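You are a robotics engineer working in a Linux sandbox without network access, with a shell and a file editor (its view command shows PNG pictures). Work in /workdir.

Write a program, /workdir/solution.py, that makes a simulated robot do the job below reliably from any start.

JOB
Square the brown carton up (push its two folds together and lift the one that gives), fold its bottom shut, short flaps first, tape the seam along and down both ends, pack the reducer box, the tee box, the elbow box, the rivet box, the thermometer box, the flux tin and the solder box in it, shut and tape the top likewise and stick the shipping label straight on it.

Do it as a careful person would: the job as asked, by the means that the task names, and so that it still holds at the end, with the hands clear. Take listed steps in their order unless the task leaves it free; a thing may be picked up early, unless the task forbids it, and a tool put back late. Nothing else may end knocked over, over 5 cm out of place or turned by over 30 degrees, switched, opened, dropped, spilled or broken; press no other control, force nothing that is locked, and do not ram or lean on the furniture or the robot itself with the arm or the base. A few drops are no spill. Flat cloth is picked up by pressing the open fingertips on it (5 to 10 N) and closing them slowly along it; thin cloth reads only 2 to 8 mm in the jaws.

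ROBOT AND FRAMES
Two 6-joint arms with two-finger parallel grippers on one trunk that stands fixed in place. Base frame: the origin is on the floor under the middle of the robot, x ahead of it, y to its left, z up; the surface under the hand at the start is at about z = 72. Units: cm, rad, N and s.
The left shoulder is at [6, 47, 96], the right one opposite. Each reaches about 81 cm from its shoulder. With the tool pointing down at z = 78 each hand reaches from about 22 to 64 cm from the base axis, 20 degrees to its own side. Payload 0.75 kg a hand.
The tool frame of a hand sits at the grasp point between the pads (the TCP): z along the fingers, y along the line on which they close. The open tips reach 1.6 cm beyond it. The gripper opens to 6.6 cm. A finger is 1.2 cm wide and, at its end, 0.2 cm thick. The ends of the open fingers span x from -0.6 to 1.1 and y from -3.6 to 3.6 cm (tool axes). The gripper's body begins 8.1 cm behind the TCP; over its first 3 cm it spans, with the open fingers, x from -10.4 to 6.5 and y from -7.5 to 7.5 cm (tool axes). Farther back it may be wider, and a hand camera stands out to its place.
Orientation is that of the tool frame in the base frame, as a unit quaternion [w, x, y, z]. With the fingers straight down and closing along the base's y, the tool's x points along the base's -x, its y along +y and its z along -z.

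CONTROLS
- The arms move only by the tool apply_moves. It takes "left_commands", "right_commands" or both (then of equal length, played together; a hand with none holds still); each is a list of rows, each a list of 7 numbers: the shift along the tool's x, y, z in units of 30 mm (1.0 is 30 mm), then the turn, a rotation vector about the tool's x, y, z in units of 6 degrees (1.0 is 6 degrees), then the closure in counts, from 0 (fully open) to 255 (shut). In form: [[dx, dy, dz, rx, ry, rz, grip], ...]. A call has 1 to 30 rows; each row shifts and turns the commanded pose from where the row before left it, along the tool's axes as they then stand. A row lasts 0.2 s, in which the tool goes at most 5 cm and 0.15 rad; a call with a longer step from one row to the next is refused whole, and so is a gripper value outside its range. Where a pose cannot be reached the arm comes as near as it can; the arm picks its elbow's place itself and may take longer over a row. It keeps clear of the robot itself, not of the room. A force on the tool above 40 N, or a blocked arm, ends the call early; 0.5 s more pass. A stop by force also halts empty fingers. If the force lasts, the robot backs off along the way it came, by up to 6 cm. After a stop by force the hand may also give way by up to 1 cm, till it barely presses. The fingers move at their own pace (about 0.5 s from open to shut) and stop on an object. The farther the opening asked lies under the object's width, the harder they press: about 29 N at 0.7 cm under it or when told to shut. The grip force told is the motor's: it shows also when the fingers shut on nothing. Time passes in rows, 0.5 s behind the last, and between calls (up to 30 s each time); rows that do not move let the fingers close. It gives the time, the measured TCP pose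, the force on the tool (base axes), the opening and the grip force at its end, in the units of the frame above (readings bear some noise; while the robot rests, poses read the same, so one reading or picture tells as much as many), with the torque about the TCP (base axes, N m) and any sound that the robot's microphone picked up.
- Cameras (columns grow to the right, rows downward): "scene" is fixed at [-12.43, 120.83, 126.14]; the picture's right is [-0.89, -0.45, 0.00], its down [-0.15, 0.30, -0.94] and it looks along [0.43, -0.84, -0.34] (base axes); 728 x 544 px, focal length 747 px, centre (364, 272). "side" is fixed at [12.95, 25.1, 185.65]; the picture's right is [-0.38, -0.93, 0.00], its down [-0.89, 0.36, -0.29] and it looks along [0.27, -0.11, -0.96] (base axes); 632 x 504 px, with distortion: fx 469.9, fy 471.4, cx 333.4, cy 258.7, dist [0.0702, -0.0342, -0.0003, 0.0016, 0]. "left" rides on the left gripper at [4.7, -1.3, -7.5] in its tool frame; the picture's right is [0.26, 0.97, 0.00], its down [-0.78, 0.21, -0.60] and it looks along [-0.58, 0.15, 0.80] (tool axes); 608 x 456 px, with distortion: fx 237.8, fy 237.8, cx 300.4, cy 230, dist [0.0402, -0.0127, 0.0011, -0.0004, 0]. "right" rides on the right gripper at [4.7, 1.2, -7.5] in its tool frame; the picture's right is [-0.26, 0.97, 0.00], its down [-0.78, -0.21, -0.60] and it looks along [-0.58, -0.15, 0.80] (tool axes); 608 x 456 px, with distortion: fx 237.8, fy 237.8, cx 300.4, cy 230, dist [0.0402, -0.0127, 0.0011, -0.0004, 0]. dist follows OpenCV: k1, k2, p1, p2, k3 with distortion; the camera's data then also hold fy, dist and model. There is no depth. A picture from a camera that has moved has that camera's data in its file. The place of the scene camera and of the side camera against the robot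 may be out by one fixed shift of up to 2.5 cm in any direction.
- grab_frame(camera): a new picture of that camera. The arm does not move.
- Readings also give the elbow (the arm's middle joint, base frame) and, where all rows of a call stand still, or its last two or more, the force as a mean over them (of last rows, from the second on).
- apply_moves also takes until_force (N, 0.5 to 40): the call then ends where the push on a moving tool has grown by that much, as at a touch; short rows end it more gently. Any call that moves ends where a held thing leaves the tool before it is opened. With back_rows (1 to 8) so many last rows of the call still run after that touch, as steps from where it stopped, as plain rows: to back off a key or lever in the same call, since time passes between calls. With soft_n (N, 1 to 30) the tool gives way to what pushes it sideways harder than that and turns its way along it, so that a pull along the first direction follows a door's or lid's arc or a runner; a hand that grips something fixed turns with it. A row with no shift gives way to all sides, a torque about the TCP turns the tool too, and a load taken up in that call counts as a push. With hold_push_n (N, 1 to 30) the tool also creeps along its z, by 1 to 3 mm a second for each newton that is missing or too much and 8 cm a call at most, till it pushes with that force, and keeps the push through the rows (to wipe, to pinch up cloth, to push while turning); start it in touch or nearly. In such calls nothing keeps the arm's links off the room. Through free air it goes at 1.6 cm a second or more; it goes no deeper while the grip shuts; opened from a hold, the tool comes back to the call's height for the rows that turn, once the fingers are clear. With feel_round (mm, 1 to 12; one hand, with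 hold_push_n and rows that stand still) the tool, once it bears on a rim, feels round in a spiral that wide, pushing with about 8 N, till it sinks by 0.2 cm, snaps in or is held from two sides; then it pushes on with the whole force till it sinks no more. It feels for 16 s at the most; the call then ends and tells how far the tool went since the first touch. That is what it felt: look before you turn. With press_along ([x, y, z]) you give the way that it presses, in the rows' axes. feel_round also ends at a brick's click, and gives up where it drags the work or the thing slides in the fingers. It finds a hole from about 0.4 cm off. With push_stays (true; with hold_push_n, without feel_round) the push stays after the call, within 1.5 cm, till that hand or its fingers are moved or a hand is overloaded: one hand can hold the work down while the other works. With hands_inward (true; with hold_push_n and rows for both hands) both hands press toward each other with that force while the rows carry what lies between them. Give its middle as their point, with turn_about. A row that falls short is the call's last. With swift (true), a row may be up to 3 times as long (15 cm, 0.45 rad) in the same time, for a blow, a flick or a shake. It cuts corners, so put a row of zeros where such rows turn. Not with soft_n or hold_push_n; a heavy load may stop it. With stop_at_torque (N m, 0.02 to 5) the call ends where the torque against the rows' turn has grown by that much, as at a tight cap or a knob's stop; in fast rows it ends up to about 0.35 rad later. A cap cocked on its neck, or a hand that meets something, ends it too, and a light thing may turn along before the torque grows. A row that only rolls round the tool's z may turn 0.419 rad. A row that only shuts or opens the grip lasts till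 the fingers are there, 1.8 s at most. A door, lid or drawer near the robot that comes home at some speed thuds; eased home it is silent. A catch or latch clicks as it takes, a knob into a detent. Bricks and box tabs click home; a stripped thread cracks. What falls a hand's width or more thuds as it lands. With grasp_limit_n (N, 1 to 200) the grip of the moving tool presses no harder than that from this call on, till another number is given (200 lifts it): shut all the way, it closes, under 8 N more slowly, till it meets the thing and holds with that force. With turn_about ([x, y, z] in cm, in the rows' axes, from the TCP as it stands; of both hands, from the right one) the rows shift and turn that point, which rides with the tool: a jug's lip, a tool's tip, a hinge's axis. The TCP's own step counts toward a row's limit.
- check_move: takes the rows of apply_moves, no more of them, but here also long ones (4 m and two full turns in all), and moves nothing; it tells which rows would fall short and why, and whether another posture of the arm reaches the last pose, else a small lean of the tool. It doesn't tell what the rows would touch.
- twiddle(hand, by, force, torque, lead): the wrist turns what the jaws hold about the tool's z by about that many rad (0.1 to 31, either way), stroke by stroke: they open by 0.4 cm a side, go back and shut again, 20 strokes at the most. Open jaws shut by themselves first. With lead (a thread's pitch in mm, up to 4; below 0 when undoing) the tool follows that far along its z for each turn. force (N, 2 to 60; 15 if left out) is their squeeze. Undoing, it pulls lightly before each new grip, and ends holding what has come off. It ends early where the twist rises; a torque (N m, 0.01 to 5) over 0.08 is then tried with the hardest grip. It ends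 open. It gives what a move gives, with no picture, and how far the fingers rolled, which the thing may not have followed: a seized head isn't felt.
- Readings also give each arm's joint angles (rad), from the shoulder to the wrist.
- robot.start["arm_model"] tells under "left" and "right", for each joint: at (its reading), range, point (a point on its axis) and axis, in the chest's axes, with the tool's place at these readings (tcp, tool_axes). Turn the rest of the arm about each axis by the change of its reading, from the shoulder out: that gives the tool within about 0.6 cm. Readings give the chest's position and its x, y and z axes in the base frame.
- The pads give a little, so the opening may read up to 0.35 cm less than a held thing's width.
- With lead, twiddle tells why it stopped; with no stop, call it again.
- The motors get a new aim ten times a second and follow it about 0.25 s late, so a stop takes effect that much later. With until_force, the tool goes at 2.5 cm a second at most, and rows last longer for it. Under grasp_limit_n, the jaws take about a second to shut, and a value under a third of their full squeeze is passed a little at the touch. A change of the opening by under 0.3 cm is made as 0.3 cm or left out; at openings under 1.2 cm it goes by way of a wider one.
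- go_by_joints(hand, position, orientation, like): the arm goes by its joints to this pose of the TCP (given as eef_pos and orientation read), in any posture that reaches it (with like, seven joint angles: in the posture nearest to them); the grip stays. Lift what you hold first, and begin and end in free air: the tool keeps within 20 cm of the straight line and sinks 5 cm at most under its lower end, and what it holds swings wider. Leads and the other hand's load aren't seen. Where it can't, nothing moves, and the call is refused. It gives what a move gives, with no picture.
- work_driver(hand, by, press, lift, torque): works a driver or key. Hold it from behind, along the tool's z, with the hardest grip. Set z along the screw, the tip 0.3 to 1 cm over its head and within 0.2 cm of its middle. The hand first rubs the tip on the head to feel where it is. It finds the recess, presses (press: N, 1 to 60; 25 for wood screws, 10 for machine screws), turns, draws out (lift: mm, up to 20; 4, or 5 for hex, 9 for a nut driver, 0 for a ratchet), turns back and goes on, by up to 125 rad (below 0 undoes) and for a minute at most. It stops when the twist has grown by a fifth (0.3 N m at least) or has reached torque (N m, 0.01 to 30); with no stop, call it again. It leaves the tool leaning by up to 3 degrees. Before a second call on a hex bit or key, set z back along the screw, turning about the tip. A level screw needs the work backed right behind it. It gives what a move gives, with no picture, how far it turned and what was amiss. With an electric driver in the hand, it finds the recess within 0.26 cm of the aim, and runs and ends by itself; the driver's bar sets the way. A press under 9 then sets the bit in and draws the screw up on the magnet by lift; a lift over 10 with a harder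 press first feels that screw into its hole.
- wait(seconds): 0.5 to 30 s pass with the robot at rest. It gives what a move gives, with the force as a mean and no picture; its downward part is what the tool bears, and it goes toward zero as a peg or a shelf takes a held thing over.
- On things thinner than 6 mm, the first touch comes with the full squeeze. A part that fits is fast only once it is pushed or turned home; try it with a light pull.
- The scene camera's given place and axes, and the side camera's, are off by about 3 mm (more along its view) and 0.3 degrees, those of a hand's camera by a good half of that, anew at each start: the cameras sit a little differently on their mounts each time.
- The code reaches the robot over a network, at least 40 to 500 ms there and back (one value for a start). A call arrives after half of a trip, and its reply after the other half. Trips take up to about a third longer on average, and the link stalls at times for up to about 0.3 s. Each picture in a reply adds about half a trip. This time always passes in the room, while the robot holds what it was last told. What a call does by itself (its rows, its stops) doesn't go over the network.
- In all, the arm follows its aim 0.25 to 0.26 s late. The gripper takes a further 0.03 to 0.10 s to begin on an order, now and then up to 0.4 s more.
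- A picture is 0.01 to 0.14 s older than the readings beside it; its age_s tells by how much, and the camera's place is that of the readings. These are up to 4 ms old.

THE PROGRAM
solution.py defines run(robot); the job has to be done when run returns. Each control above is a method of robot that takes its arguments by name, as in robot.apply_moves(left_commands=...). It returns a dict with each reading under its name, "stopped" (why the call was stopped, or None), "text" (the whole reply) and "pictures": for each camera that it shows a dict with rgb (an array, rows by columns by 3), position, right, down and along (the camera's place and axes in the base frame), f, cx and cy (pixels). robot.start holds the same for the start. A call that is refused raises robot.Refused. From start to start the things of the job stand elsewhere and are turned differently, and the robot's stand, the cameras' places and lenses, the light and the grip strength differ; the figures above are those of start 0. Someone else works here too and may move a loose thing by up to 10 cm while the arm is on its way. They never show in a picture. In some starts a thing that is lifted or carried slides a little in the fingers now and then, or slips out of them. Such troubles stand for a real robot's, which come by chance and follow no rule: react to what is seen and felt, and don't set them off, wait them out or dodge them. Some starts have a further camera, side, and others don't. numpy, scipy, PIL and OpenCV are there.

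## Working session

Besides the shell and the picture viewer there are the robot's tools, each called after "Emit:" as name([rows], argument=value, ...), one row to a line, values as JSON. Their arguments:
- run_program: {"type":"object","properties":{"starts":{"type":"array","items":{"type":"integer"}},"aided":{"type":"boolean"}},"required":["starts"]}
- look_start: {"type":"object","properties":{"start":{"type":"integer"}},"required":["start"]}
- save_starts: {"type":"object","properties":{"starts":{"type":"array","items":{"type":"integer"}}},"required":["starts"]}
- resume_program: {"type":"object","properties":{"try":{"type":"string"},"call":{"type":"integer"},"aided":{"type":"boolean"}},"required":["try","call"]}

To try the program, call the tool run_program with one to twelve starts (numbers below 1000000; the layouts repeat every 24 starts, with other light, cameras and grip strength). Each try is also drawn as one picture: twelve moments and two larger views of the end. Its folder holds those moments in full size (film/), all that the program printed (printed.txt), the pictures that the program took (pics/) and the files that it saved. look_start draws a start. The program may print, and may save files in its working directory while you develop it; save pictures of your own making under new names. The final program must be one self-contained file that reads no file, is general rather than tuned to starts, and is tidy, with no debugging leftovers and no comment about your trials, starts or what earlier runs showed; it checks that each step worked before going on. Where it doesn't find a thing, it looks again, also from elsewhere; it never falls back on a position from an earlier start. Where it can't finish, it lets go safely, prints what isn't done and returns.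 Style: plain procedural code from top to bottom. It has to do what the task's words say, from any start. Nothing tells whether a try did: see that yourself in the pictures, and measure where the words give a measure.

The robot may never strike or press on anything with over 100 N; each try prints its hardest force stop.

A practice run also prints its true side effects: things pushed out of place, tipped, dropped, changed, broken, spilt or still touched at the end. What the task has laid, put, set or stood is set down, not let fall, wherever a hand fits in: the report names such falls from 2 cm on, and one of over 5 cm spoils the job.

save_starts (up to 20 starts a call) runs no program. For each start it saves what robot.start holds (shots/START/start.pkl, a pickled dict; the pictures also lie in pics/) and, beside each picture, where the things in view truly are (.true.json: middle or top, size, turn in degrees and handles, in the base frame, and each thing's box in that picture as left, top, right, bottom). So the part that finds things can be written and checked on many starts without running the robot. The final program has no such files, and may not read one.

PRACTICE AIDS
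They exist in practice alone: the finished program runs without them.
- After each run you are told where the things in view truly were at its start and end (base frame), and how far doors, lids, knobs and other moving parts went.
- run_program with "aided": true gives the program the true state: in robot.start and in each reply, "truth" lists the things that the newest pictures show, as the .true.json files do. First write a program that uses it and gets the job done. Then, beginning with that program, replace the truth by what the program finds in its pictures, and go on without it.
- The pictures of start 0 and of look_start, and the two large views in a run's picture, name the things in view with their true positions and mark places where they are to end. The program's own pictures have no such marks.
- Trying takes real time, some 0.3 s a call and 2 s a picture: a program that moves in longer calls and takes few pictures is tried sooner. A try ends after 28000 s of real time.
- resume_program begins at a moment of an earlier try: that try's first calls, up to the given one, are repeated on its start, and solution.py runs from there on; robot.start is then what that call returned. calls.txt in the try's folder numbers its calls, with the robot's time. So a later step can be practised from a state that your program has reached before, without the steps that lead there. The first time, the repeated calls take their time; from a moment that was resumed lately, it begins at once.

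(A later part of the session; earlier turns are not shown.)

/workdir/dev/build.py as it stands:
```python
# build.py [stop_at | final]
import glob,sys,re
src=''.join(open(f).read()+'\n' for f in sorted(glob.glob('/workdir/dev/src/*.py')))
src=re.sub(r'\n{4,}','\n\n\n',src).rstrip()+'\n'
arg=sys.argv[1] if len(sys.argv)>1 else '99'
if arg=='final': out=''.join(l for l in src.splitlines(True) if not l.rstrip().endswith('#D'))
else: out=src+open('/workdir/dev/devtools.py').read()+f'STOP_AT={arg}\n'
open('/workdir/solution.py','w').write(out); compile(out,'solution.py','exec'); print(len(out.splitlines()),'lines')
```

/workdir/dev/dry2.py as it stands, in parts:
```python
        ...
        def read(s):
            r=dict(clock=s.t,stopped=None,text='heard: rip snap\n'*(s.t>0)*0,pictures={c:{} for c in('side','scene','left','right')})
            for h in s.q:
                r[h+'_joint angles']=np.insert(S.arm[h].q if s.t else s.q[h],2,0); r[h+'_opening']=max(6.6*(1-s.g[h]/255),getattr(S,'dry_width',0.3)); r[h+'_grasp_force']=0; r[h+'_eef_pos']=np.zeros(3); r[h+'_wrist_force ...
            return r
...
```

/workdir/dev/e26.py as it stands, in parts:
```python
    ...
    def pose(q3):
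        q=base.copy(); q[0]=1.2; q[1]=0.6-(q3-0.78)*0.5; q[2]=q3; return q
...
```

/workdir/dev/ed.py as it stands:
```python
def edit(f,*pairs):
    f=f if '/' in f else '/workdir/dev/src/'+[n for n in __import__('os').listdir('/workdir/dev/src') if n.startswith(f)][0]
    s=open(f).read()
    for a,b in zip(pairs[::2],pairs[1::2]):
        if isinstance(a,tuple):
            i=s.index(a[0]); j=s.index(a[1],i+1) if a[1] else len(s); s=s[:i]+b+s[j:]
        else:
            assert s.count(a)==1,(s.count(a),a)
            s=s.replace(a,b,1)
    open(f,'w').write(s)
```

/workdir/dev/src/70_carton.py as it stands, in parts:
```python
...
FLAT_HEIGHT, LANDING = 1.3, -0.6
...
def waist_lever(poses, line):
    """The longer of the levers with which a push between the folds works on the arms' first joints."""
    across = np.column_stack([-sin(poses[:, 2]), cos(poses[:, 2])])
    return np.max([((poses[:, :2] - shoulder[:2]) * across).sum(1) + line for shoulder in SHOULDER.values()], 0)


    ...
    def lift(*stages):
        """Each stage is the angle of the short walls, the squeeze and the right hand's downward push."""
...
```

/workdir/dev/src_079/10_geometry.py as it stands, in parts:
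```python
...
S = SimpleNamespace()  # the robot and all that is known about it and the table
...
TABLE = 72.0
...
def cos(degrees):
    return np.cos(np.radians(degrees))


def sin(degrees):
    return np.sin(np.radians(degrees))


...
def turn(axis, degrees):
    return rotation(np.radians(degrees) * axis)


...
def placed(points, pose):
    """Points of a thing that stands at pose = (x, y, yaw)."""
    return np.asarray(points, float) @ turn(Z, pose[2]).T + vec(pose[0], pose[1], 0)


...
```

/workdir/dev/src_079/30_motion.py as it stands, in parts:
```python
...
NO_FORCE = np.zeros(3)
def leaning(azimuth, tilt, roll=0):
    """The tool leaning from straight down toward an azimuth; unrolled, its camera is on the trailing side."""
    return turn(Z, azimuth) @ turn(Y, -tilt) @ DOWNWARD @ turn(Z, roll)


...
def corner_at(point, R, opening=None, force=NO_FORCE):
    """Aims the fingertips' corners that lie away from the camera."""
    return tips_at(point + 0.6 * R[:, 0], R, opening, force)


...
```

```bash
cd /workdir; cat dev/src/70_carton.py
```

```text
# ---------------------------------------------------------------- squaring the carton up

FLAT_HEIGHT, LANDING = 1.3, -0.6


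def at_left_fold(pose, line, inward, height, tilt=23, force=NO_FORCE):
    """The left hand's aim at the flat carton's left fold, on a line along it; the force is in the carton's axes."""
    return corner_at(placed((inward - 20.5, line, TABLE + height), pose), leaning(pose[2], tilt), 0, turn(Z, pose[2]) @ force)


def at_right_fold(pose, line, inward, height, force=NO_FORCE):
    """The open right hand with one fingertip hooked over the right fold, and the other at a height over the carton."""
    R = turn(X, 14) @ turn(Z, -35) @ leaning(180, 0, 90)
    hook = vec(21.05 - inward, line + 0.3, TABLE + height - 0.8)
    return tips_at(placed(hook + OPEN / 2 * R[:, 1], pose), turn(Z, pose[2]) @ R, OPEN, turn(Z, pose[2]) @ force)


def waist_lever(poses, line):
    """The longer of the levers with which a push between the folds works on the arms' first joints."""
    across = np.column_stack([-sin(poses[:, 2]), cos(poses[:, 2])])
    return np.max([((poses[:, :2] - shoulder[:2]) * across).sum(1) + line for shoulder in SHOULDER.values()], 0)


def squaring_costs(poses, line):
    """How badly the flat carton lies at each pose for the hands to come down beside its folds."""
    blocks = blocks_of(set(S.things) - {"carton"})
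    frames = [(vec(x, y, 0), turn(Z, yaw)) for x, y, yaw in poses]
    outline = block_points((-20.5, -13.6, TABLE + 0.5), (20.5, 13.6, TABLE + 0.6))[::2]
    costs = 3 * np.maximum(0.8 - room(outline, frames, blocks), 0) ** 2
    for hand, aim in zip(HANDS, (at_left_fold(0 * Z, line, LANDING, 0.45), at_right_fold(0 * Z, line, LANDING, FLAT_HEIGHT))):
        points = aim.p + hand_points(hand, aim.opening) @ aim.R.T
        free = room(points[points[:, 2] < TABLE + 9], frames, blocks)
        costs += 0.6 * np.maximum(1.4 - free, 0) ** 2 + 4 * np.maximum(0.4 - free, 0) ** 2
    x, y, yaw = poses.T
    cramped = np.maximum(39 + 0.2 * (yaw + 90) - x, 0) + 0.5 * np.maximum(y - 8, 0)
    return costs + 0.6 * cramped + 0.3 * np.maximum(waist_lever(poses, line) - 33, 0) + 0.02 * np.abs(x - 41)


def plan_squaring():
    """The best pose for the flat carton, whether it has to be moved there, and the line to push along."""
    pose = S.things["carton"]
    poses = np.vstack([pose, grid(np.arange(39, 48), pose[1] + span(8, 0.5), -90 + span(8, 4))])
    lines = (-4.0, -3.0, -1.5)
    costs = np.array([squaring_costs(poses, line) + 0.02 * line for line in lines])
    best = poses[costs.min(0).argmin()]
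    note("   squaring", pose, costs[:, 0], "best", best, costs.min().round(2))  #D
    return best, costs[:, 0].min() > costs.min() + 0.6, lines[costs[:, 0].argmin()]


def drag_flat_carton(goal):
    """Slides the flat carton to a pose under the fingertips of both hands."""
    start = S.things["carton"]

    def press(hand, share, height, force=0):
        points = [placed((15 * MIRROR[hand], 0, TABLE + 1 + 0.3 * MIRROR[hand] + height), start + s * (goal - start))
                  for s in (share, 0, 1)]
        way = (points[2] - points[1]) / (norm(points[2] - points[1]) + 1) * (0 < share)
        return tips_at(points[0], leaning(40 * MIRROR[hand], 10), 0, force * (0.4 * way - Z))

    sprung = S.sizes["carton"][2]
    for hand in HANDS:
        travel(hand, press(hand, 0, 8 + sprung), press(hand, 0, 0), press(hand, 1, 0))
    move(free=True, **{hand: press(hand, 0, 2.5 + sprung) for hand in HANDS})
    move(step=1, **{hand: [press(hand, 0, 0)] + [press(hand, share, 0, 6) for share in (0, 0.02, 0.5, 1)]
                    + [press(hand, 1, 0.5), press(hand, 1, 6 + sprung)] for hand in HANDS})


def place_flat_carton():
    """Brings the flat carton to where there is room, and the hands over its folds. Returns the line to push along."""
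    goal, must_move, line = plan_squaring()
    drift = np.zeros(3)
    for drags in range(4):
        if must_move:
            drag_flat_carton(goal - drift)
        pose = goal if must_move else S.things["carton"]
        travel("left", at_left_fold(pose, line, LANDING, 8), at_left_fold(pose, line, 7, 1.5, 44))
        travel("right", at_right_fold(pose, line, LANDING, 10 + S.sizes["carton"][2]), at_right_fold(pose, line, 10, 17))
        if S.sizes["carton"][2]:
            check(not see_tube(), "the carton does not lie as it did")
        else:
            see_flat_things()
        drift += np.clip(0.5 * (S.things["carton"] - pose), -0.8, 0.8) * must_move
        goal, must_move, line = plan_squaring()
        if not must_move:
            break
    return line


def square_up():
    """Pushes the two folds together and lifts the right one, till the carton lies as a square tube."""
    line = place_flat_carton()
    pose = S.things["carton"]
    squeeze = min(28, 880 / waist_lever(pose[None], line)[0])

    def lower(height, inward=0, force=0):
        return dict(left=at_left_fold(pose, line, LANDING, 0.47 + height + high["left"], force=-force * Z),
                    right=at_right_fold(pose, line, LANDING + inward, FLAT_HEIGHT + height + high["right"], -force * Z))

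    def lift(*stages):
        """Each stage is the angle of the short walls, the squeeze and the right hand's downward push."""
        ways = {"left": [], "right": []}
        for angle, force, down in stages:
            slide, up = np.interp(angle, (35, 70), (LANDING, 7)), np.interp(angle, (22, 35, 80), (0, 0.4, 1.1))
            ways["left"].append(at_left_fold(pose, line, slide + up * cos(angle), 0.47 + up + high["left"],
                                             np.interp(angle, (50, 80), (23, 44)), force * X - Z * (angle < 30)))
            ways["right"].append(at_right_fold(pose, line, 17 * (1 - cos(angle)) - slide, 0.7 + 17 * sin(angle) + high["right"],
                                               -force * X - down * Z))
        move(step=0.8, **ways)
        overshoot = (measured("left").p - aimed("left").p - measured("right").p + aimed("right").p) @ heading(pose[2])
        note("   overshoot", stages[-1], round(overshoot, 1))  #D
        check(overshoot < 2.5, "a finger has slipped off the carton's fold")
        return overshoot

    sprung, high = S.sizes["carton"][2], dict.fromkeys(HANDS, 0)
    move(free=True, **lower(5 + sprung))
    move(free=True, **lower(2 + sprung))
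    settle(*HANDS)
    move(step=0.6, rest=1, **lower(0, force=5))
    high = {hand: np.clip(measured(hand).p[2] - aimed(hand).p[2] + 0.05, -0.4, 0.3) for hand in HANDS}
    note("   felt", high)  #D
    move(**lower(0, force=2))
    move(step=0.3, **lower(0, 1.5, 2))
    lift((2, 6, 1), (2, 12, 0))
    lift((4, 14, -1), (4, squeeze, -1), (4, squeeze, -1), (7, squeeze, -1), (7, squeeze, -1), (12, squeeze, 0), (22, 18, 3))
    if lift((35, 10, 4), (50, 7, 4)) < -2.6:
        lift((35, 8, 0), (18, 8, 0), (2, 8, 0), (2, 0, 0))
        raise Trouble("the carton does not give")
    lift((65, 5, 5), (80, 4, 7), (90, 3, 12))
    S.stance, S.flaps, S.carton = LYING, [0, 0, 0, 0], vec(*placed((-1.6, 0, 0), pose)[:2], pose[2] + 180)
    del S.things["carton"]
    move(step=1.5, left=[shifted(aimed("left"), out * heading(S.carton[2]) + up * Z) for out, up in ((0.5, 1.5), (2, 10))])
    see_carton()


def on_carton(aim, pose=None):
    """An aim, given in the axes of the carton from the middle of its upper face, in the base frame."""
    pose = S.carton if pose is None else pose
    top = S.stance.height + (HALF_WIDTH + CARD if S.stance.tilt else HALF_HEIGHT)
    axes = turn(Z, pose[2])
    return Aim(placed(aim.p + top * Z, pose), axes @ aim.R, aim.opening, (aim.push.reshape(2, 3) @ axes.T).ravel())


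def crease_force(angle, radius, torque, rest=0):
    """The force that holds a flap at an angle, at a radius from its crease."""
    yielding = (rest + 4.9) / 0.573
    return torque / radius * np.clip((angle - rest) / (yielding - rest), 0, 1) * np.interp(angle, (90, 120), (1, 0.6))


def in_carton(point):
    """A point of the base frame in the axes of the carton."""
    return (point - on_carton(Aim(0 * Z, np.eye(3))).p) @ turn(Z, S.carton[2])


def tips_of(hand):
    """Where a hand's fingertips are, in the axes of the carton."""
    return in_carton(backed(measured(hand), -1.6).p)


def pinning(hand, height, force=0):
    """Fingertips on the upper wall of the lying tube, which they keep from springing flat."""
    point, R, opening = (7 * X, leaning(180, 45), 4) if hand == "left" else (1.5 * Y, leaning(-30, 40), 6)
    return on_carton(tips_at(point + (height + 0.4) * Z, R, opening, force * (0.5 * X - Z)))


def pin(hand):
    travel(hand, pinning(hand, 4), pinning(hand, 0))
    move(step=1, **{hand: [pinning(hand, 0.3), pinning(hand, 0, 16 if hand == "left" else 22)]})
    check(abs(tips_of(hand)[2]) < 1.5, "the carton does not stand square")


def unpin(hand):
    aim = aimed(hand)
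    move(step=1.5, **{hand: [shifted(aim, 0 * Z), shifted(aim, 6 * Z - 2 * MIRROR[hand] * heading(S.carton[2]))]})


def lock_square():
    """Folds one short flap into the tube, which keeps it from springing flat again."""
    hinge = vec(HALF_LENGTH + CARD, HALF_HEIGHT - CARD, -7.7)

    def fold(angle, away=0):
        inward = -X * cos(angle) - Y * sin(angle)
        point = hinge + 6 * (Y * cos(angle) - X * sin(angle)) - away * inward
        return on_carton(tips_at(point, leaning(-180 + 0.38 * angle, 75), 0, inward * crease_force(angle, 6, 27) * (away == 0)))

    for hand, other in (HANDS, HANDS[::-1]):
        pin(hand)
        unpin(other)
    travel("left", fold(-10, 2), fold(0), fold(110))
    see_carton()
    angle = -10
    for _ in range(3):
        move(step=1, left=[fold(a) for a in np.linspace(angle, 110, 9)])
        see_carton(100, 0, 0, 0)
        angle = azimuth_of(tips_of("left") - hinge) % 360 - 90
        note("   lock angle", round(angle))  #D
        if angle > 96:
            break
    check(88 < angle < 140, "the short flap does not fold in")
    move(step=1.5, left=[fold(a, 0.3) for a in (85, 65, 45, 25)] + [fold(0, 1), fold(-10, 4)])
    unpin("right")


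def square_and_lock():
    if not (S.failures and see_tube()):
        square_up()
        lock_square()
        check(see_tube(), "the carton has sprung back")


# ---------------------------------------------------------------- turning the carton

FOR_TAPING, FOR_PACKING = (39, 2, 150), (37, 5, 90)  # the carton's poses that suit the gun, and the left hand


def push_round(azimuth):
    """Turns the standing carton clockwise on the table, between a fingertip on each end wall."""
    def push(hand, pose, away=0, up=0):
        point = -MIRROR[hand] * vec(HALF_LENGTH + CARD + away, -2.5, 0)
        R = leaning(180, 55) if hand == "left" else leaning(-45, 35, 45)
        return on_carton(corner_at(point + (up - 2.5) * Z, R, 0, -8 * unit(point) * (away == 0)), pose)

    goal = vec(*S.carton[:2], azimuth)
    for hand in HANDS:
        travel(hand, push(hand, S.carton, 2.5, 6), push(hand, S.carton), push(hand, goal))
    confirm_carton()
    move(step=2.5, free=True, **{hand: push(hand, S.carton, 2) for hand in HANDS})
    move(step=1.2, spin=0.09, **{hand: [push(hand, S.carton, 0.4)] + [push(hand, pose) for pose in np.linspace(S.carton, goal, 6)]
                                 for hand in HANDS})
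    move(step=1.5, **{hand: [push(hand, goal, 1.5), push(hand, goal, 2.5, 6)] for hand in HANDS})
    S.carton = (S.carton + goal) / 2
    see_carton()
    check(abs(S.carton[2] - azimuth) < 18, "the carton does not turn")


def carry_round(stance, goal, grips):
    """Squeezes the end walls at these points and turns the carton a quarter turn away from the robot."""
    corners = np.array([o + a * u + b * v for o, u, v in carton_faces(S.stance, S.flaps) for a in (0, 1) for b in (0, 1)])
    corners -= S.stance.height * Z
    slants = {}

    def hold(hand, middle, axes, out=0, force=0, slant=None):
        to_wall, forward = slant or slants[hand]
        inward, pointing = MIRROR[hand] * X, -Y * sin(forward) - Z * cos(forward)
        R = frame(sin(to_wall) * inward + cos(to_wall) * pointing, np.cross(inward, pointing))
        point = vec(0, *grips[hand]) - (HALF_LENGTH + CARD + out) * inward
        return corner_at(middle + axes @ point, axes @ R, 3.8, force * axes @ inward)

    def standing(up=0):
        return vec(*S.carton[:2], S.stance.height + up), turn(Z, S.carton[2])

    def path():
        half = (S.carton + goal) / 2
        steps = [standing(1.5)]
        for angle in range(0, 91, 15):
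            height = TABLE + 2 - (corners @ turn(X, angle).T)[:, 2].min()
            steps.append((vec(*(half + (goal - half) * angle / 90)[:2], height), turn(Z, goal[2]) @ turn(X, angle)))
        return steps + [(vec(*goal[:2], stance.height - 0.1), steps[-1][1])]

    def whole_way(hand, slant=None):
        return [hold(hand, *standing(7), 3.5, slant=slant)] + [hold(hand, *step, slant=slant) for step in path()]

    def merit(hand, slant):
        aims = whole_way(hand, slant)
        free = room(hand_points(hand, 3.8), aims + [shifted(aims[0], -7 * Z)], surroundings()).min()
        return min(ease(hand, aims), 0.3) + 0.1 * min(free, 1.5) - 0.003 * norm(vec(*slant) - (53, 45))

    for hand in HANDS:
        slants[hand] = max(itertools.product((50, 54, 60), (45, 35, 55, 25)), key=partial(merit, hand))
        note("   slant", hand, slants[hand], round(merit(hand, slants[hand]), 2))  #D
        travel(hand, *whole_way(hand))
    confirm_carton()
    move(free=True, **{hand: hold(hand, *standing(), 2) for hand in HANDS})
    move(step=0.7, **{hand: [hold(hand, *standing(), 0.5), hold(hand, *standing(), 0, 12)] for hand in HANDS})
    move(step=1.7, spin=0.1, **{hand: [hold(hand, *step, 0, 12) for step in path()] for hand in HANDS})
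    middle, axes = path()[-1]
    move(step=1, **{hand: hold(hand, middle, axes, 2.5) for hand in HANDS})
    move(**{hand: hold(hand, middle + 9 * Z, axes, 5) for hand in HANDS})
    S.carton = goal


def stand_up():
    """Stands the lying tube on its top flaps."""
    stances = {"plain": (LYING, S.flaps), "open": (BOTTOM_UP, ((40, 68), 0, 0, 0))}
    if S.failures:
        see_stance(stances)
    if S.stance == LYING:
        carry_round(BOTTOM_UP, free_spot(39, -1, 90), {"left": (2, -1), "right": (2, 1)})
        see_stance(stances)
    check(S.stance == BOTTOM_UP, "the carton does not stand up")


def turn_over():
    """Tips the carton onto its side, and on onto its taped bottom."""
    stances = {"taped": (BOTTOM_UP, [90] * 4), "plain": (HALF_TURNED, [0] * 4), "open": (UPRIGHT, [0] * 4)}
    if S.failures:
        see_stance(stances)
    if S.stance == BOTTOM_UP:
        if S.carton[2] > 105:
            push_round(90)
        carry_round(HALF_TURNED, free_spot(43, 2, 90), dict.fromkeys(HANDS, (4.5, -1)))
        see_stance(stances)
    if S.stance == HALF_TURNED:
        carry_round(UPRIGHT, free_spot(*FOR_PACKING), dict.fromkeys(HANDS, (2.5, 0)))
        see_stance(stances)
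    check(S.stance == UPRIGHT, "the carton does not tip over")


# ---------------------------------------------------------------- folding the flaps

def roles():
    """The hand that holds the carton and the one that folds its far flap.

    The tube stays a little out of square, so that flap clears the short ones better at one end. Turned over, the ends swap.
    """
    return HANDS if S.stance == BOTTOM_UP else HANDS[::-1]


def from_side(hand, tilt, roll=0, swing=0):
    """The axes of a hand that leans along the seam from its own end of the carton."""
    return leaning(90 - MIRROR[hand] * (90 + swing), tilt, MIRROR[hand] * roll)


def on_flap(out, angle, radius, away):
    """A point off the outer face of the flap on the side `out`, and that face's normal."""
    normal = out * cos(angle) + Z * sin(angle)
    hinge = out * vec(HALF_LENGTH, HALF_WIDTH, 0)
    return hinge + radius * (Z * cos(angle) - out * sin(angle)) + (CARD + away) * normal, normal


def at_short_flap(hand, angle, away=0, rest=0):
    """Shut fingertips on the short flap at that hand's end."""
    radius = np.interp(angle, (-10, 0, 40, 60, 120), (7, 6.5, 7, 6.6, 5.2))
    point, normal = on_flap(-MIRROR[hand] * X, angle, radius, away + 0.15)
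    tilt = np.interp(angle, (0, 60, 130), (32, 22, 10))
    R = from_side(hand, tilt, 90 * (hand == roles()[0]))
    return on_carton(tips_at(point - CARD * Z, R, 0, -normal * crease_force(angle, radius, 27, rest) * (away == 0)))


def astride_edge(hand, point, outward, height, away, force):
    """An open hand with one fingertip outside a wall, and the other on the flap that folds from it."""
    R = leaning(azimuth_of(outward) + 180, 15, 90 * MIRROR[hand])
    middle = point + (away - OPEN / 2 * cos(15)) * outward + (height - OPEN / 2 * sin(15)) * Z
    return on_carton(tips_at(middle, R, OPEN, -force * Z))


def astride_end(height, away=0, force=0):
    hand = roles()[0]
    return astride_edge(hand, vec(-MIRROR[hand] * (HALF_LENGTH + CARD), 1.5, 0), -MIRROR[hand] * X, height, away, force)


def astride_far_side(height, away=0, force=0):
    return astride_edge("left", vec(1, -HALF_WIDTH - CARD, 0), -Y, height, away, force)


def pinching_far_flap(angle, radius, opening, inward=0, force=0, along=7):
    """The folding hand's fingers on both faces of the far flap."""
    hand, fold = roles()[1], turn(-X, angle)
    point = vec(-MIRROR[hand] * along, -HALF_WIDTH, 0) + fold @ vec(0, inward - CARD / 2, radius)
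    return on_carton(tips_at(point, fold @ from_side(hand, np.interp(radius, (4.5, 10), (15, 30))), opening, -force * Z))


def over_far_flap(angle, up=0, force=6):
    """The holding fingers' flank on the far flap's edge, which it pushes straight down, so that the carton does not slide."""
    hand, edge, face = roles()[0], on_flap(-Y, angle, FLAP, 0)[0], on_flap(-Y, angle, FLAP - 2.2, 0)[0]
    R = from_side(hand, 58, swing=20)
    tip = vec(-7.5 * MIRROR[hand], edge[1] - 2.2, max(edge[2] - 0.5, face[2]) + up)
    return on_carton(tips_at(tip - 0.6 * R[:, 0], R, 0, -force * Z * (up == 0)))


def pinching_near_flap(hand, height, opening, outward=0, force=0, pose=None):
    point = vec(-7 * MIRROR[hand], HALF_WIDTH + CARD / 2 + outward, height)
    return on_carton(tips_at(point, from_side(hand, 20), opening, -force * Z), pose)


def pressing_near_flap(angle, away=0, force=0):
    point, normal = on_flap(Y, angle, 6.7, away)
    R = leaning(-90, np.interp(angle, (0, 90), (35, 25)))
    return on_carton(corner_at(point, R, 0, -normal * (force + crease_force(angle, 6.7, 38)) * (away == 0)))


def leeway():
    """How far outside a wall a fingertip comes down to hold it."""
    return 1.3 + 0.4 * S.failures


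def fold_short_flaps():
    """Folds both short flaps; the holding hand stays on its flap."""
    holder, folder = roles()
    first, second = partial(at_short_flap, holder), partial(at_short_flap, folder)
    fresh = S.flaps[HANDS.index(holder)] < 30
    travel(folder, backed(second(-10, 1), 4), second(112), pinching_far_flap(0, 10, 4), pinching_far_flap(50, 0, 4))
    travel(holder, *[backed(first(-10, 1), 4), first(112)][:2 * fresh], astride_end(8, leeway()), astride_end(0),
           over_far_flap(48, 3), over_far_flap(90))
    confirm_carton()
    angles = [0, 20, 40, 60, 80] + ([100, 118] if S.flaps[2] < 10 else [92])
    move(step=2, free=True, **{folder: second(-10, 1), holder: first(-10, 1) if fresh else astride_end(5, leeway())})
    if fresh:
        move(step=1, **{holder: [first(a) for a in angles], folder: [second(a) for a in angles[:4]]})
        move(step=2, **{holder: [first(85, rest=62), first(58, 0.5), first(58, 3), astride_end(8, leeway()), astride_end(5, leeway())]})
    move(step=1, **{holder: [astride_end(2, leeway(), 2), astride_end(-0.3, leeway(), 5), astride_end(-0.3, 0, 5)]})
    check(tips_of(holder)[2] < -0.2, f"the {holder} short flap does not go down")
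    move(step=1, **{folder: [second(min(a, 108)) for a in angles[4 * fresh:]]})
    S.flaps[:2] = 90, 90
    between = on_carton(tips_at(vec(-7 * MIRROR[folder], -3, 10.5), from_side(folder, 30), 5))
    move(step=2.5, **{folder: [second(85, rest=57), second(54, 0.5), second(54, 4), between, pinching_far_flap(0, 10.5, 5)]})
    see_carton(*[90 if hand == holder else (10, 90) for hand in HANDS], *S.flaps[2:])
    check(min(S.flaps[:2]) > 35, f"the {folder} short flap does not stay in")


def hold_near_flap(hand, goal=None):
    """Pinches the near long flap, by which the hand then holds the carton or takes it to a goal."""
    pinching, splay = partial(pinching_near_flap, hand), -8 * sin(S.flaps[3])
    travel(hand, pinching(11, 5, 0.7 * splay), pinching(3, 5), pinching(3, 5, pose=goal))
    confirm_carton(7)
    move(free=True, **{hand: [pinching(10, 5, 0.7 * splay), pinching(3, 5, 0.5 * splay)]})
    move(rest=3, **{hand: pinching(3, 0)})
    check(0.1 < opening_of(hand) < 0.9, "the fingers have missed the near flap")


def let_go(hand):
    move(rest=2, **{hand: Aim(*aimed(hand)[:2], 4)})
    move(**{hand: backed(aimed(hand), 8)})


def fold_far_flap():
    """Pinches the far long flap at its crease and starts it over the short ones; the other hand presses it home."""
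    holder, folder = roles()
    splay = 0.4 + 5.6 * sin(S.flaps[2])
    move(step=2.5, free=True, **{folder: [pinching_far_flap(0, 10.5, 5, splay), pinching_far_flap(0, 7, 5, splay),
                                          pinching_far_flap(0, 4, 4, 0.4)]})
    settle(folder)
    move(step=1, **{folder: pinching_far_flap(0, -0.2, 2.6, 0.4, 4)})
    move(rest=3, **{folder: pinching_far_flap(0, -0.2, 0, force=4)})
    check(0.1 < opening_of(folder) < 0.6 and tips_of(folder)[2] < 0.9, "the fingers have missed the far flap")
    move(step=0.5, spin=0.08, **{folder: [pinching_far_flap(angle, -0.2, 0, force=3) for angle in (20, 40, 51)]})
    check(opening_of(folder) < 1.2, "the far flap jams on the short ones")
    S.flaps[:3] = 90, 90, 48
    move(step=2.5, **{holder: [astride_end(2, 0.8), astride_end(11, 0.8)]})
    move(free=True, **{holder: over_far_flap(50, 4)})
    move(step=0.7, **{holder: [over_far_flap(50, 0.5), over_far_flap(54)]})
    move(rest=2, **{folder: pinching_far_flap(50, 0.3, 1.4)})
    out = [pinching_far_flap(51, radius, opening, along=along)
           for radius, opening, along in ((1.7, 1.6, 7.4), (3, 2.6, 7.8), (4.8, 4, 8.3), (5, 4, 17))]
    move(step=1.5, **{folder: out + [shifted(out[-1], 8 * Z - 2 * MIRROR[folder] * heading(S.carton[2]))]})
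    S.flaps[2] = 54
    hold_near_flap(folder)
    move(step=0.8, **{holder: [over_far_flap(65), over_far_flap(78, force=8), over_far_flap(92, force=13)]})
    check(tips_of(holder)[2] < 2, "the far flap does not go down")
    move(step=1.5, **{holder: [over_far_flap(70, 0.3), over_far_flap(48, 0.5), over_far_flap(48, 4)]})
    let_go(folder)
    move(**{hand: shifted(aimed(hand), vec(0, -12 * MIRROR[hand], 4)) for hand in HANDS})


def fold_first_flaps():
    """Folds the short flaps and, over them, the far long flap."""
    if S.failures:
        see_carton((0, 88), (0, 88), (-12, 60), S.flaps[3])
    if S.flaps[2] < 35:
        fold_short_flaps()
        fold_far_flap()
        see_carton(85, 85, (2, 62), S.flaps[3])
        check(S.flaps[2] > 35, "the far flap does not stay over the short ones")


def slide_carton(goal):
    """Takes the carton by its near flap, with the right hand, to a pose on the table."""
    hold_near_flap("right", goal)
    way = [pinching_near_flap("right", 3.2, 0, pose=pose) for pose in np.linspace(S.carton, goal, 6)[1:]]
    move(step=1.5, spin=0.09, right=way + [pinching_near_flap("right", 3, 0, force=3, pose=goal)])
    S.carton = goal


def fold_near_flap():
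    """Turns the carton for the gun, and folds the near long flap while the left hand holds the far one."""
    if S.failures:
        see_carton(85, 85, (30, 62), (-12, 60))
    rest = S.flaps[3]
    if rest > 35:
        return
    slide_carton(free_spot(*FOR_TAPING))
    travel("left", astride_far_side(9, leeway()), astride_far_side(0))
    see_carton(85, 85, (30, 62), rest / 2)
    move(step=1.2, left=[astride_far_side(8, leeway()), astride_far_side(5, leeway(), 2),
                         astride_far_side(0.2, leeway(), 9), astride_far_side(0.1, 0, 8)])
    check(tips_of("left")[2] < 0.6, "the far flap does not go down")
    S.flaps[2] = 88
    let_go("right")
    travel("right", backed(pressing_near_flap(rest - 8, 1), 4), pressing_near_flap(90))
    move(free=True, right=pressing_near_flap(rest - 8, 1))
    move(step=1, right=[pressing_near_flap(angle) for angle in np.linspace(rest + 2, 75, 5)] + [pressing_near_flap(92, force=3)])
    move(step=2, right=[pressing_near_flap(60, 0.3), pressing_near_flap(40, 2), backed(pressing_near_flap(30, 4), 12)],
         left=[astride_far_side(3, 0.8), astride_far_side(8, 0.8), shifted(astride_far_side(8, 0.8), vec(-5, 12, 3))])
    see_carton(85, 85, (30, 62), (2, 62))
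    check(S.flaps[3] > 35, "the near flap does not stay in")
```

```bash
cd /workdir/dev; cat > /tmp/e.py <<'EOF'
exec(open('ed.py').read())
edit('70',
'FLAT_HEIGHT, LANDING = 1.3, -0.6\n', 'FLAT_HEIGHT, LANDING = 1.3, -0.6\nFOLD_TILT = 28  # puts the upper corner of a fingertip that stands on the table on the fold\'s upper layer\n',
'def at_left_fold(pose, line, inward, height, tilt=23, force=NO_FORCE):', 'def at_left_fold(pose, line, inward, height, tilt=FOLD_TILT, force=NO_FORCE):',
'    return corner_at(placed((inward - 20.5, line, TABLE + height), pose), leaning(pose[2], tilt), 0, turn(Z, pose[2]) @ force)',
'    point = inward - 20.5, line, TABLE + 1.2 * sin(FOLD_TILT) + height\n    return corner_at(placed(point, pose), leaning(pose[2], tilt), 0, turn(Z, pose[2]) @ force)',
'at_left_fold(0 * Z, line, LANDING, 0.45)', 'at_left_fold(0 * Z, line, LANDING, 0)',
'at_left_fold(pose, line, LANDING, 8), at_left_fold(pose, line, 7, 1.5, 44))', 'at_left_fold(pose, line, LANDING, 7.5), at_left_fold(pose, line, 7, 1, 44))',
'squeeze = min(28, 880 / waist_lever(pose[None], line)[0])', 'squeeze = min(22 + 2 * S.failures, 26, 880 / waist_lever(pose[None], line)[0])',
'LANDING, 0.47 + height + high["left"], force=-force * Z)', 'LANDING, height + high["left"], force=-force * Z)',
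'np.interp(angle, (22, 35, 80), (0, 0.4, 1.1))', 'np.interp(angle, (22, 35, 80), (0, 0.3, 1))',
'slide + up * cos(angle), 0.47 + up + high["left"],', 'slide + up * cos(angle), up + high["left"],',
'np.interp(angle, (50, 80), (23, 44))', 'np.interp(angle, (50, 80), (FOLD_TILT, 44))',
'    lift((4, 14, -1), (4, squeeze, -1), (4, squeeze, -1), (7, squeeze, -1), (7, squeeze, -1), (12, squeeze, 0), (22, 18, 3))\n',
'    lift((8, 11, -1), (8, 16, -1), (8, 16, -1), (16, 14, -1), (16, squeeze, -1), (16, squeeze, -1), (16, 18, 0), (22, 16, 3))\n',
)
EOF
python3 /tmp/e.py; cd ..; python3 dev/build.py; cd dev; OMP_NUM_THREADS=1 K="TROUBLE LIMIT CLEAR SINGULAR ==" timeout 550 python3 dry2.py 1 9 2>&1 | tail -30
```

```text
2459 lines
The label lies 0 degrees off the carton's edges.
The carton is packed, taped and labelled.
== 1 time 887 cpu 9
  CLEAR carry_round:1535 right tape gun 0.2
  CLEAR carry_round:1537 right tape gun 0.2
  CLEAR carry_round:1539 right tape gun -0.3
The label lies 0 degrees off the carton's edges.
The carton is packed, taped and labelled.
== 9 time 885 cpu 8
  CLEAR carry_round:1539 right tape gun -0.1
  CLEAR pack:2163 left order board 0.1
```

Emit:
run_program(starts=[28,25,33,34], aided=true)

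```text
start 28: the program ran to its end; ended at 918 s after 523 calls; force stops 2, the hardest at 41 N; side effects: none; picture: runs/084_start28/film.png
truly, at the start (base frame, cm): brown carton middle [46.3, 18.2, 72.2], turned -100.0 degrees; reducer box middle [65.5, 49.0, 75.2], turned -103.0 degrees; brown carton inside top [41.9, 19.0, 80.8], turned -100.0 degrees; tee box middle [62.7, 39.0, 74.8], turned -108.0 degrees; elbow box middle [57.9, 51.1, 74.6], turned -104.0 degrees; rivet box middle [55.2, 41.1, 74.5], turned -101.0 degrees; thermometer box middle [50.4, 53.1, 74.7], turned -107.0 degrees; flux tin middle [47.7, 43.1, 74.6], turned -105.0 degrees; solder box middle [42.9, 55.2, 75.0], turned -102.0 degrees; shipping label middle [64.9, -33.1, 80.7], turned -91.0 degrees; brown carton back bottom flap middle [34.0, 3.1, 73.2], turned to 0.0 degrees (shut 90.0, open 0.0); brown carton right bottom flap middle [33.8, -0.4, 72.5], turned to -0.0 degrees (shut 90.0, open 0.0); brown carton back wall middle [43.3, 1.5, 73.2], turned to 178.0 degrees (shut 90.0, open 0.0); brown carton front bottom flap middle [37.0, 19.9, 72.2], turned to 0.0 degrees (shut 90.0, open 0.0); brown carton left bottom flap middle [38.0, 23.3, 72.9], turned to 0.0 degrees (shut 90.0, open 0.0); brown carton back top flap middle [52.5, -0.2, 73.2], turned to 0.0 degrees (shut 90.0, open 0.0)
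truly, at the end (base frame, cm): brown carton middle [44.2, 11.5, 77.2], turned -32.0 degrees; shipping label middle [38.6, 0.1, 82.5], turned 57.0 degrees; order board middle [52.8, 47.1, 72.6], turned -105.0 degrees; brown carton left top flap middle [33.1, 8.3, 81.9], turned to 89.9 degrees (shut 90.0, open 0.0); brown carton left wall middle [29.4, 10.5, 77.2], turned to 88.9 degrees (shut 90.0, open 0.0); brown carton front top flap middle [41.9, 7.8, 82.3], turned to 90.2 degrees (shut 90.0, open 0.0); tape board middle [58.1, -26.0, 72.6], turned -91.0 degrees
truly, parts that move: brown carton back bottom flap turns from 90 (shut) to 0 (open) degrees: 0 at the start, -1.3 to 90.3 on the way, 90 at the end; brown carton right bottom flap turns from 90 (shut) to 0 (open) degrees: -0 at the start, -0 to 93.4 on the way, 89.7 at the end; brown carton back wall turns from 90 (shut) to 0 (open) degrees: 178 at the start, 89 to 178 on the way, 91.1 at the end; brown carton front bottom flap turns from 90 (shut) to 0 (open) degrees: 0 at the start, -1.4 to 90.3 on the way, 90 at the end; brown carton left bottom flap turns from 90 (shut) to 0 (open) degrees: 0 at the start, 0 to 107 on the way, 89.7 at the end; brown carton back top flap turns from 90 (shut) to 0 (open) degrees: 0 at the start, -24 to 90.3 on the way, 90.2 at the end; brown carton left wall turns from 90 (shut) to 0 (open) degrees: 2 at the start, 2 to 91 on the way, 88.9 at the end; brown carton left top flap turns from 90 (shut) to 0 (open) degrees: 0 at the start, -0.1 to 106.5 on the way, 89.9 at the end
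Trying to square the carton up: the carton does not give
Trying to pack the solder box: stopped in row 3 (left hand): the force on the tool passed its limit at 40 N (the readings are from after the stop); the commanded pose is now the measured one
Trying to pack the solder box: stopped in row 3 (left hand): the force on the tool passed its limit at 41 N (the readings are from after the stop); the commanded pose is now the measured one
The label lies 1 degrees off the carton's edges.
The carton is packed, taped and labelled.

start 25: the program ran to its end; ended at 855 s after 474 calls; force stops 0; side effects: none; picture: runs/084_start25/film.png
truly, at the start (base frame, cm): brown carton middle [38.5, 14.0, 72.2], turned -90.0 degrees; reducer box middle [55.2, 44.4, 75.2], turned -146.0 degrees; brown carton inside top [34.0, 14.0, 80.8], turned -90.0 degrees; tee box middle [46.4, 38.8, 74.8], turned -151.0 degrees; elbow box middle [51.1, 51.0, 74.6], turned -147.0 degrees; rivet box middle [42.3, 45.4, 74.5], turned -144.0 degrees; thermometer box middle [46.9, 57.6, 74.7], turned -150.0 degrees; flux tin middle [38.1, 52.0, 74.6], turned -148.0 degrees; solder box middle [42.8, 64.2, 75.0], turned -145.0 degrees; shipping label middle [49.0, -39.0, 80.7], turned -90.0 degrees; brown carton back bottom flap middle [29.1, -3.0, 73.2], turned to 0.0 degrees (shut 90.0, open 0.0); brown carton back wall middle [38.5, -3.0, 73.2], turned to 178.0 degrees (shut 90.0, open 0.0); brown carton front bottom flap middle [29.1, 14.0, 72.2], turned to 0.0 degrees (shut 90.0, open 0.0); brown carton left bottom flap middle [29.5, 17.5, 72.9], turned to 0.0 degrees (shut 90.0, open 0.0); order board middle [44.6, 51.5, 72.6], turned -148.0 degrees; brown carton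 left wall middle [38.5, 17.5, 72.9], turned to 2.0 degrees (shut 90.0, open 0.0)
truly, at the end (base frame, cm): brown carton middle [43.9, 9.1, 77.2], turned -34.0 degrees; shipping label middle [36.3, -2.4, 82.5], turned 57.0 degrees; tape board middle [42.0, -32.0, 72.6], turned -90.0 degrees; order board middle [44.6, 51.5, 72.6], turned -148.0 degrees; label feeder middle [51.6, -39.0, 76.9], turned -90.0 degrees; red tape gun middle [41.0, -25.2, 76.1], turned -2.0 degrees; brown carton left top flap middle [32.5, 6.3, 81.9], turned to 89.9 degrees (shut 90.0, open 0.0); brown carton left wall middle [28.9, 8.7, 77.2], turned to 89.8 degrees (shut 90.0, open 0.0); brown carton front top flap middle [41.5, 5.6, 82.3], turned to 90.1 degrees (shut 90.0, open 0.0)
truly, parts that move: brown carton back bottom flap turns from 90 (shut) to 0 (open) degrees: 0 at the start, -2.4 to 90.3 on the way, 90 at the end; brown carton back wall turns from 90 (shut) to 0 (open) degrees: 178 at the start, 90.2 to 178 on the way, 90.2 at the end; brown carton front bottom flap turns from 90 (shut) to 0 (open) degrees: 0 at the start, -2.1 to 90.3 on the way, 90 at the end; brown carton left bottom flap turns from 90 (shut) to 0 (open) degrees: 0 at the start, 0 to 104 on the way, 89.7 at the end; brown carton left wall turns from 90 (shut) to 0 (open) degrees: 2 at the start, 2 to 89.8 on the way, 89.8 at the end; brown carton left top flap turns from 90 (shut) to 0 (open) degrees: 0 at the start, 0 to 109.2 on the way, 89.9 at the end; brown carton front top flap turns from 90 (shut) to 0 (open) degrees: 0 at the start, -28.9 to 90.3 on the way, 90.1 at the end; brown carton right bottom flap turns from 90 (shut) to 0 (open) degrees: -0 at the start, -0 to 108.7 on the way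, 89.7 at the end
Trying to tape the bottom seam: it found no way there; nothing moved
The label lies 1 degrees off the carton's edges.
The carton is packed, taped and labelled.

start 33: the program ran to its end; ended at 955 s after 470 calls; force stops 0; side effects: none; picture: runs/084_start33/film.png
truly, at the start (base frame, cm): brown carton middle [39.0, 9.9, 72.2], turned -83.0 degrees; reducer box middle [51.2, 43.0, 75.2], turned -83.0 degrees; brown carton inside top [34.5, 9.4, 80.8], turned -83.0 degrees; tee box middle [52.0, 32.7, 74.8], turned -88.0 degrees; elbow box middle [43.4, 42.4, 74.6], turned -84.0 degrees; rivet box middle [44.3, 32.0, 74.5], turned -81.0 degrees; thermometer box middle [35.6, 41.7, 74.7], turned -87.0 degrees; flux tin middle [36.5, 31.4, 74.6], turned -85.0 degrees; solder box middle [27.9, 41.1, 75.0], turned -82.0 degrees; shipping label middle [51.5, -43.3, 80.7], turned -87.0 degrees; brown carton back bottom flap middle [31.8, -8.1, 73.2], turned to 0.0 degrees (shut 90.0, open 0.0); brown carton back wall middle [41.1, -6.9, 73.2], turned to 178.0 degrees (shut 90.0, open 0.0); brown carton front bottom flap middle [29.6, 8.7, 72.2], turned to 0.0 degrees (shut 90.0, open 0.0); brown carton left bottom flap middle [29.6, 12.3, 72.9], turned to 0.0 degrees (shut 90.0, open 0.0); brown carton left wall middle [38.5, 13.4, 72.9], turned to 2.0 degrees (shut 90.0, open 0.0); brown carton back top flap middle [50.4, -5.7, 73.2], turned to 0.0 degrees (shut 90.0, open 0.0)
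truly, at the end (base frame, cm): brown carton middle [44.3, 9.3, 77.2], turned -34.0 degrees; shipping label middle [37.7, -2.4, 82.5], turned 56.0 degrees; order board middle [39.9, 36.9, 72.6], turned -85.0 degrees; tape board middle [44.1, -36.7, 72.6], turned -87.0 degrees; red tape gun middle [44.2, -28.3, 76.1], turned 1.0 degrees; label feeder middle [54.1, -43.1, 76.9], turned -87.0 degrees; brown carton left top flap middle [33.2, 6.6, 81.9], turned to 89.9 degrees (shut 90.0, open 0.0); brown carton left wall middle [29.6, 8.9, 77.2], turned to 88.3 degrees (shut 90.0, open 0.0); brown carton front top flap middle [41.9, 5.8, 82.3], turned to 90.1 degrees (shut 90.0, open 0.0)
truly, parts that move: brown carton back bottom flap turns from 90 (shut) to 0 (open) degrees: 0 at the start, -3.5 to 90.3 on the way, 90 at the end; brown carton back wall turns from 90 (shut) to 0 (open) degrees: 178 at the start, 91 to 178 on the way, 91.7 at the end; brown carton front bottom flap turns from 90 (shut) to 0 (open) degrees: 0 at the start, -1.4 to 90.3 on the way, 90 at the end; brown carton left bottom flap turns from 90 (shut) to 0 (open) degrees: 0 at the start, 0 to 106.5 on the way, 89.7 at the end; brown carton left wall turns from 90 (shut) to 0 (open) degrees: 2 at the start, 2 to 89.8 on the way, 88.3 at the end; brown carton back top flap turns from 90 (shut) to 0 (open) degrees: 0 at the start, -24.5 to 90.3 on the way, 90.2 at the end; brown carton left top flap turns from 90 (shut) to 0 (open) degrees: 0 at the start, -0.2 to 107.8 on the way, 89.9 at the end; brown carton right bottom flap turns from 90 (shut) to 0 (open) degrees: -0 at the start, -0 to 105.6 on the way, 89.7 at the end
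The label lies 0 degrees off the carton's edges.
The carton is packed, taped and labelled.

start 34: the program ran to its end; ended at 995 s after 531 calls; force stops 0; side effects: none; picture: runs/084_start34/film.png
truly, at the start (base frame, cm): brown carton middle [43.3, 18.3, 72.2], turned -86.0 degrees; reducer box middle [34.6, 58.2, 75.2], turned 38.0 degrees; brown carton inside top [38.8, 17.9, 80.8], turned -86.0 degrees; tee box middle [43.0, 64.2, 74.8], turned 33.0 degrees; elbow box middle [39.1, 51.8, 74.6], turned 37.0 degrees; rivet box middle [47.6, 57.9, 74.5], turned 40.0 degrees; thermometer box middle [43.6, 45.5, 74.7], turned 34.0 degrees; flux tin middle [52.1, 51.6, 74.6], turned 36.0 degrees; solder box middle [48.2, 39.2, 75.0], turned 39.0 degrees; shipping label middle [54.3, -33.8, 80.7], turned -94.0 degrees; brown carton back bottom flap middle [35.2, 0.6, 73.2], turned to 0.0 degrees (shut 90.0, open 0.0); brown carton front bottom flap middle [33.9, 17.6, 72.2], turned to 0.0 degrees (shut 90.0, open 0.0); brown carton back wall middle [44.6, 1.3, 73.2], turned to 178.0 degrees (shut 90.0, open 0.0); brown carton left bottom flap middle [34.0, 21.1, 72.9], turned to 0.0 degrees (shut 90.0, open 0.0); brown carton left wall middle [43.0, 21.8, 72.9], turned to 2.0 degrees (shut 90.0, open 0.0); order board middle [45.6, 51.7, 72.6], turned 36.0 degrees
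truly, at the end (base frame, cm): brown carton middle [44.9, 11.0, 77.2], turned -34.0 degrees; shipping label middle [38.1, -1.0, 82.5], turned 57.0 degrees; order board middle [45.6, 52.1, 72.6], turned 36.0 degrees; label feeder middle [56.9, -34.0, 76.9], turned -94.0 degrees; tape board middle [47.8, -26.3, 72.6], turned -94.0 degrees; brown carton left top flap middle [33.7, 8.2, 81.9], turned to 89.9 degrees (shut 90.0, open 0.0); brown carton left wall middle [30.1, 10.6, 77.2], turned to 88.6 degrees (shut 90.0, open 0.0); red tape gun middle [49.0, -19.6, 76.1], turned 1.0 degrees; brown carton front top flap middle [42.5, 7.5, 82.3], turned to 90.1 degrees (shut 90.0, open 0.0)
truly, parts that move: brown carton back bottom flap turns from 90 (shut) to 0 (open) degrees: 0 at the start, -2.7 to 90.3 on the way, 90 at the end; brown carton front bottom flap turns from 90 (shut) to 0 (open) degrees: 0 at the start, -1.4 to 90.3 on the way, 90 at the end; brown carton back wall turns from 90 (shut) to 0 (open) degrees: 178 at the start, 89.8 to 178 on the way, 91.4 at the end; brown carton left bottom flap turns from 90 (shut) to 0 (open) degrees: 0 at the start, 0 to 106.7 on the way, 89.7 at the end; brown carton left wall turns from 90 (shut) to 0 (open) degrees: 2 at the start, 2 to 90.2 on the way, 88.6 at the end; brown carton left top flap turns from 90 (shut) to 0 (open) degrees: 0 at the start, -0.5 to 109 on the way, 89.9 at the end; brown carton front top flap turns from 90 (shut) to 0 (open) degrees: 0 at the start, -26.9 to 90.3 on the way, 90.1 at the end; brown carton right bottom flap turns from 90 (shut) to 0 (open) degrees: -0 at the start, -0 to 108.5 on the way, 89.7 at the end
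Trying to square the carton up: the carton does not give
Trying to square the carton up: the carton does not give
Trying to tape the bottom seam: it found no way there; nothing moved
The label lies 0 degrees off the carton's edges.
The carton is packed, taped and labelled.
```

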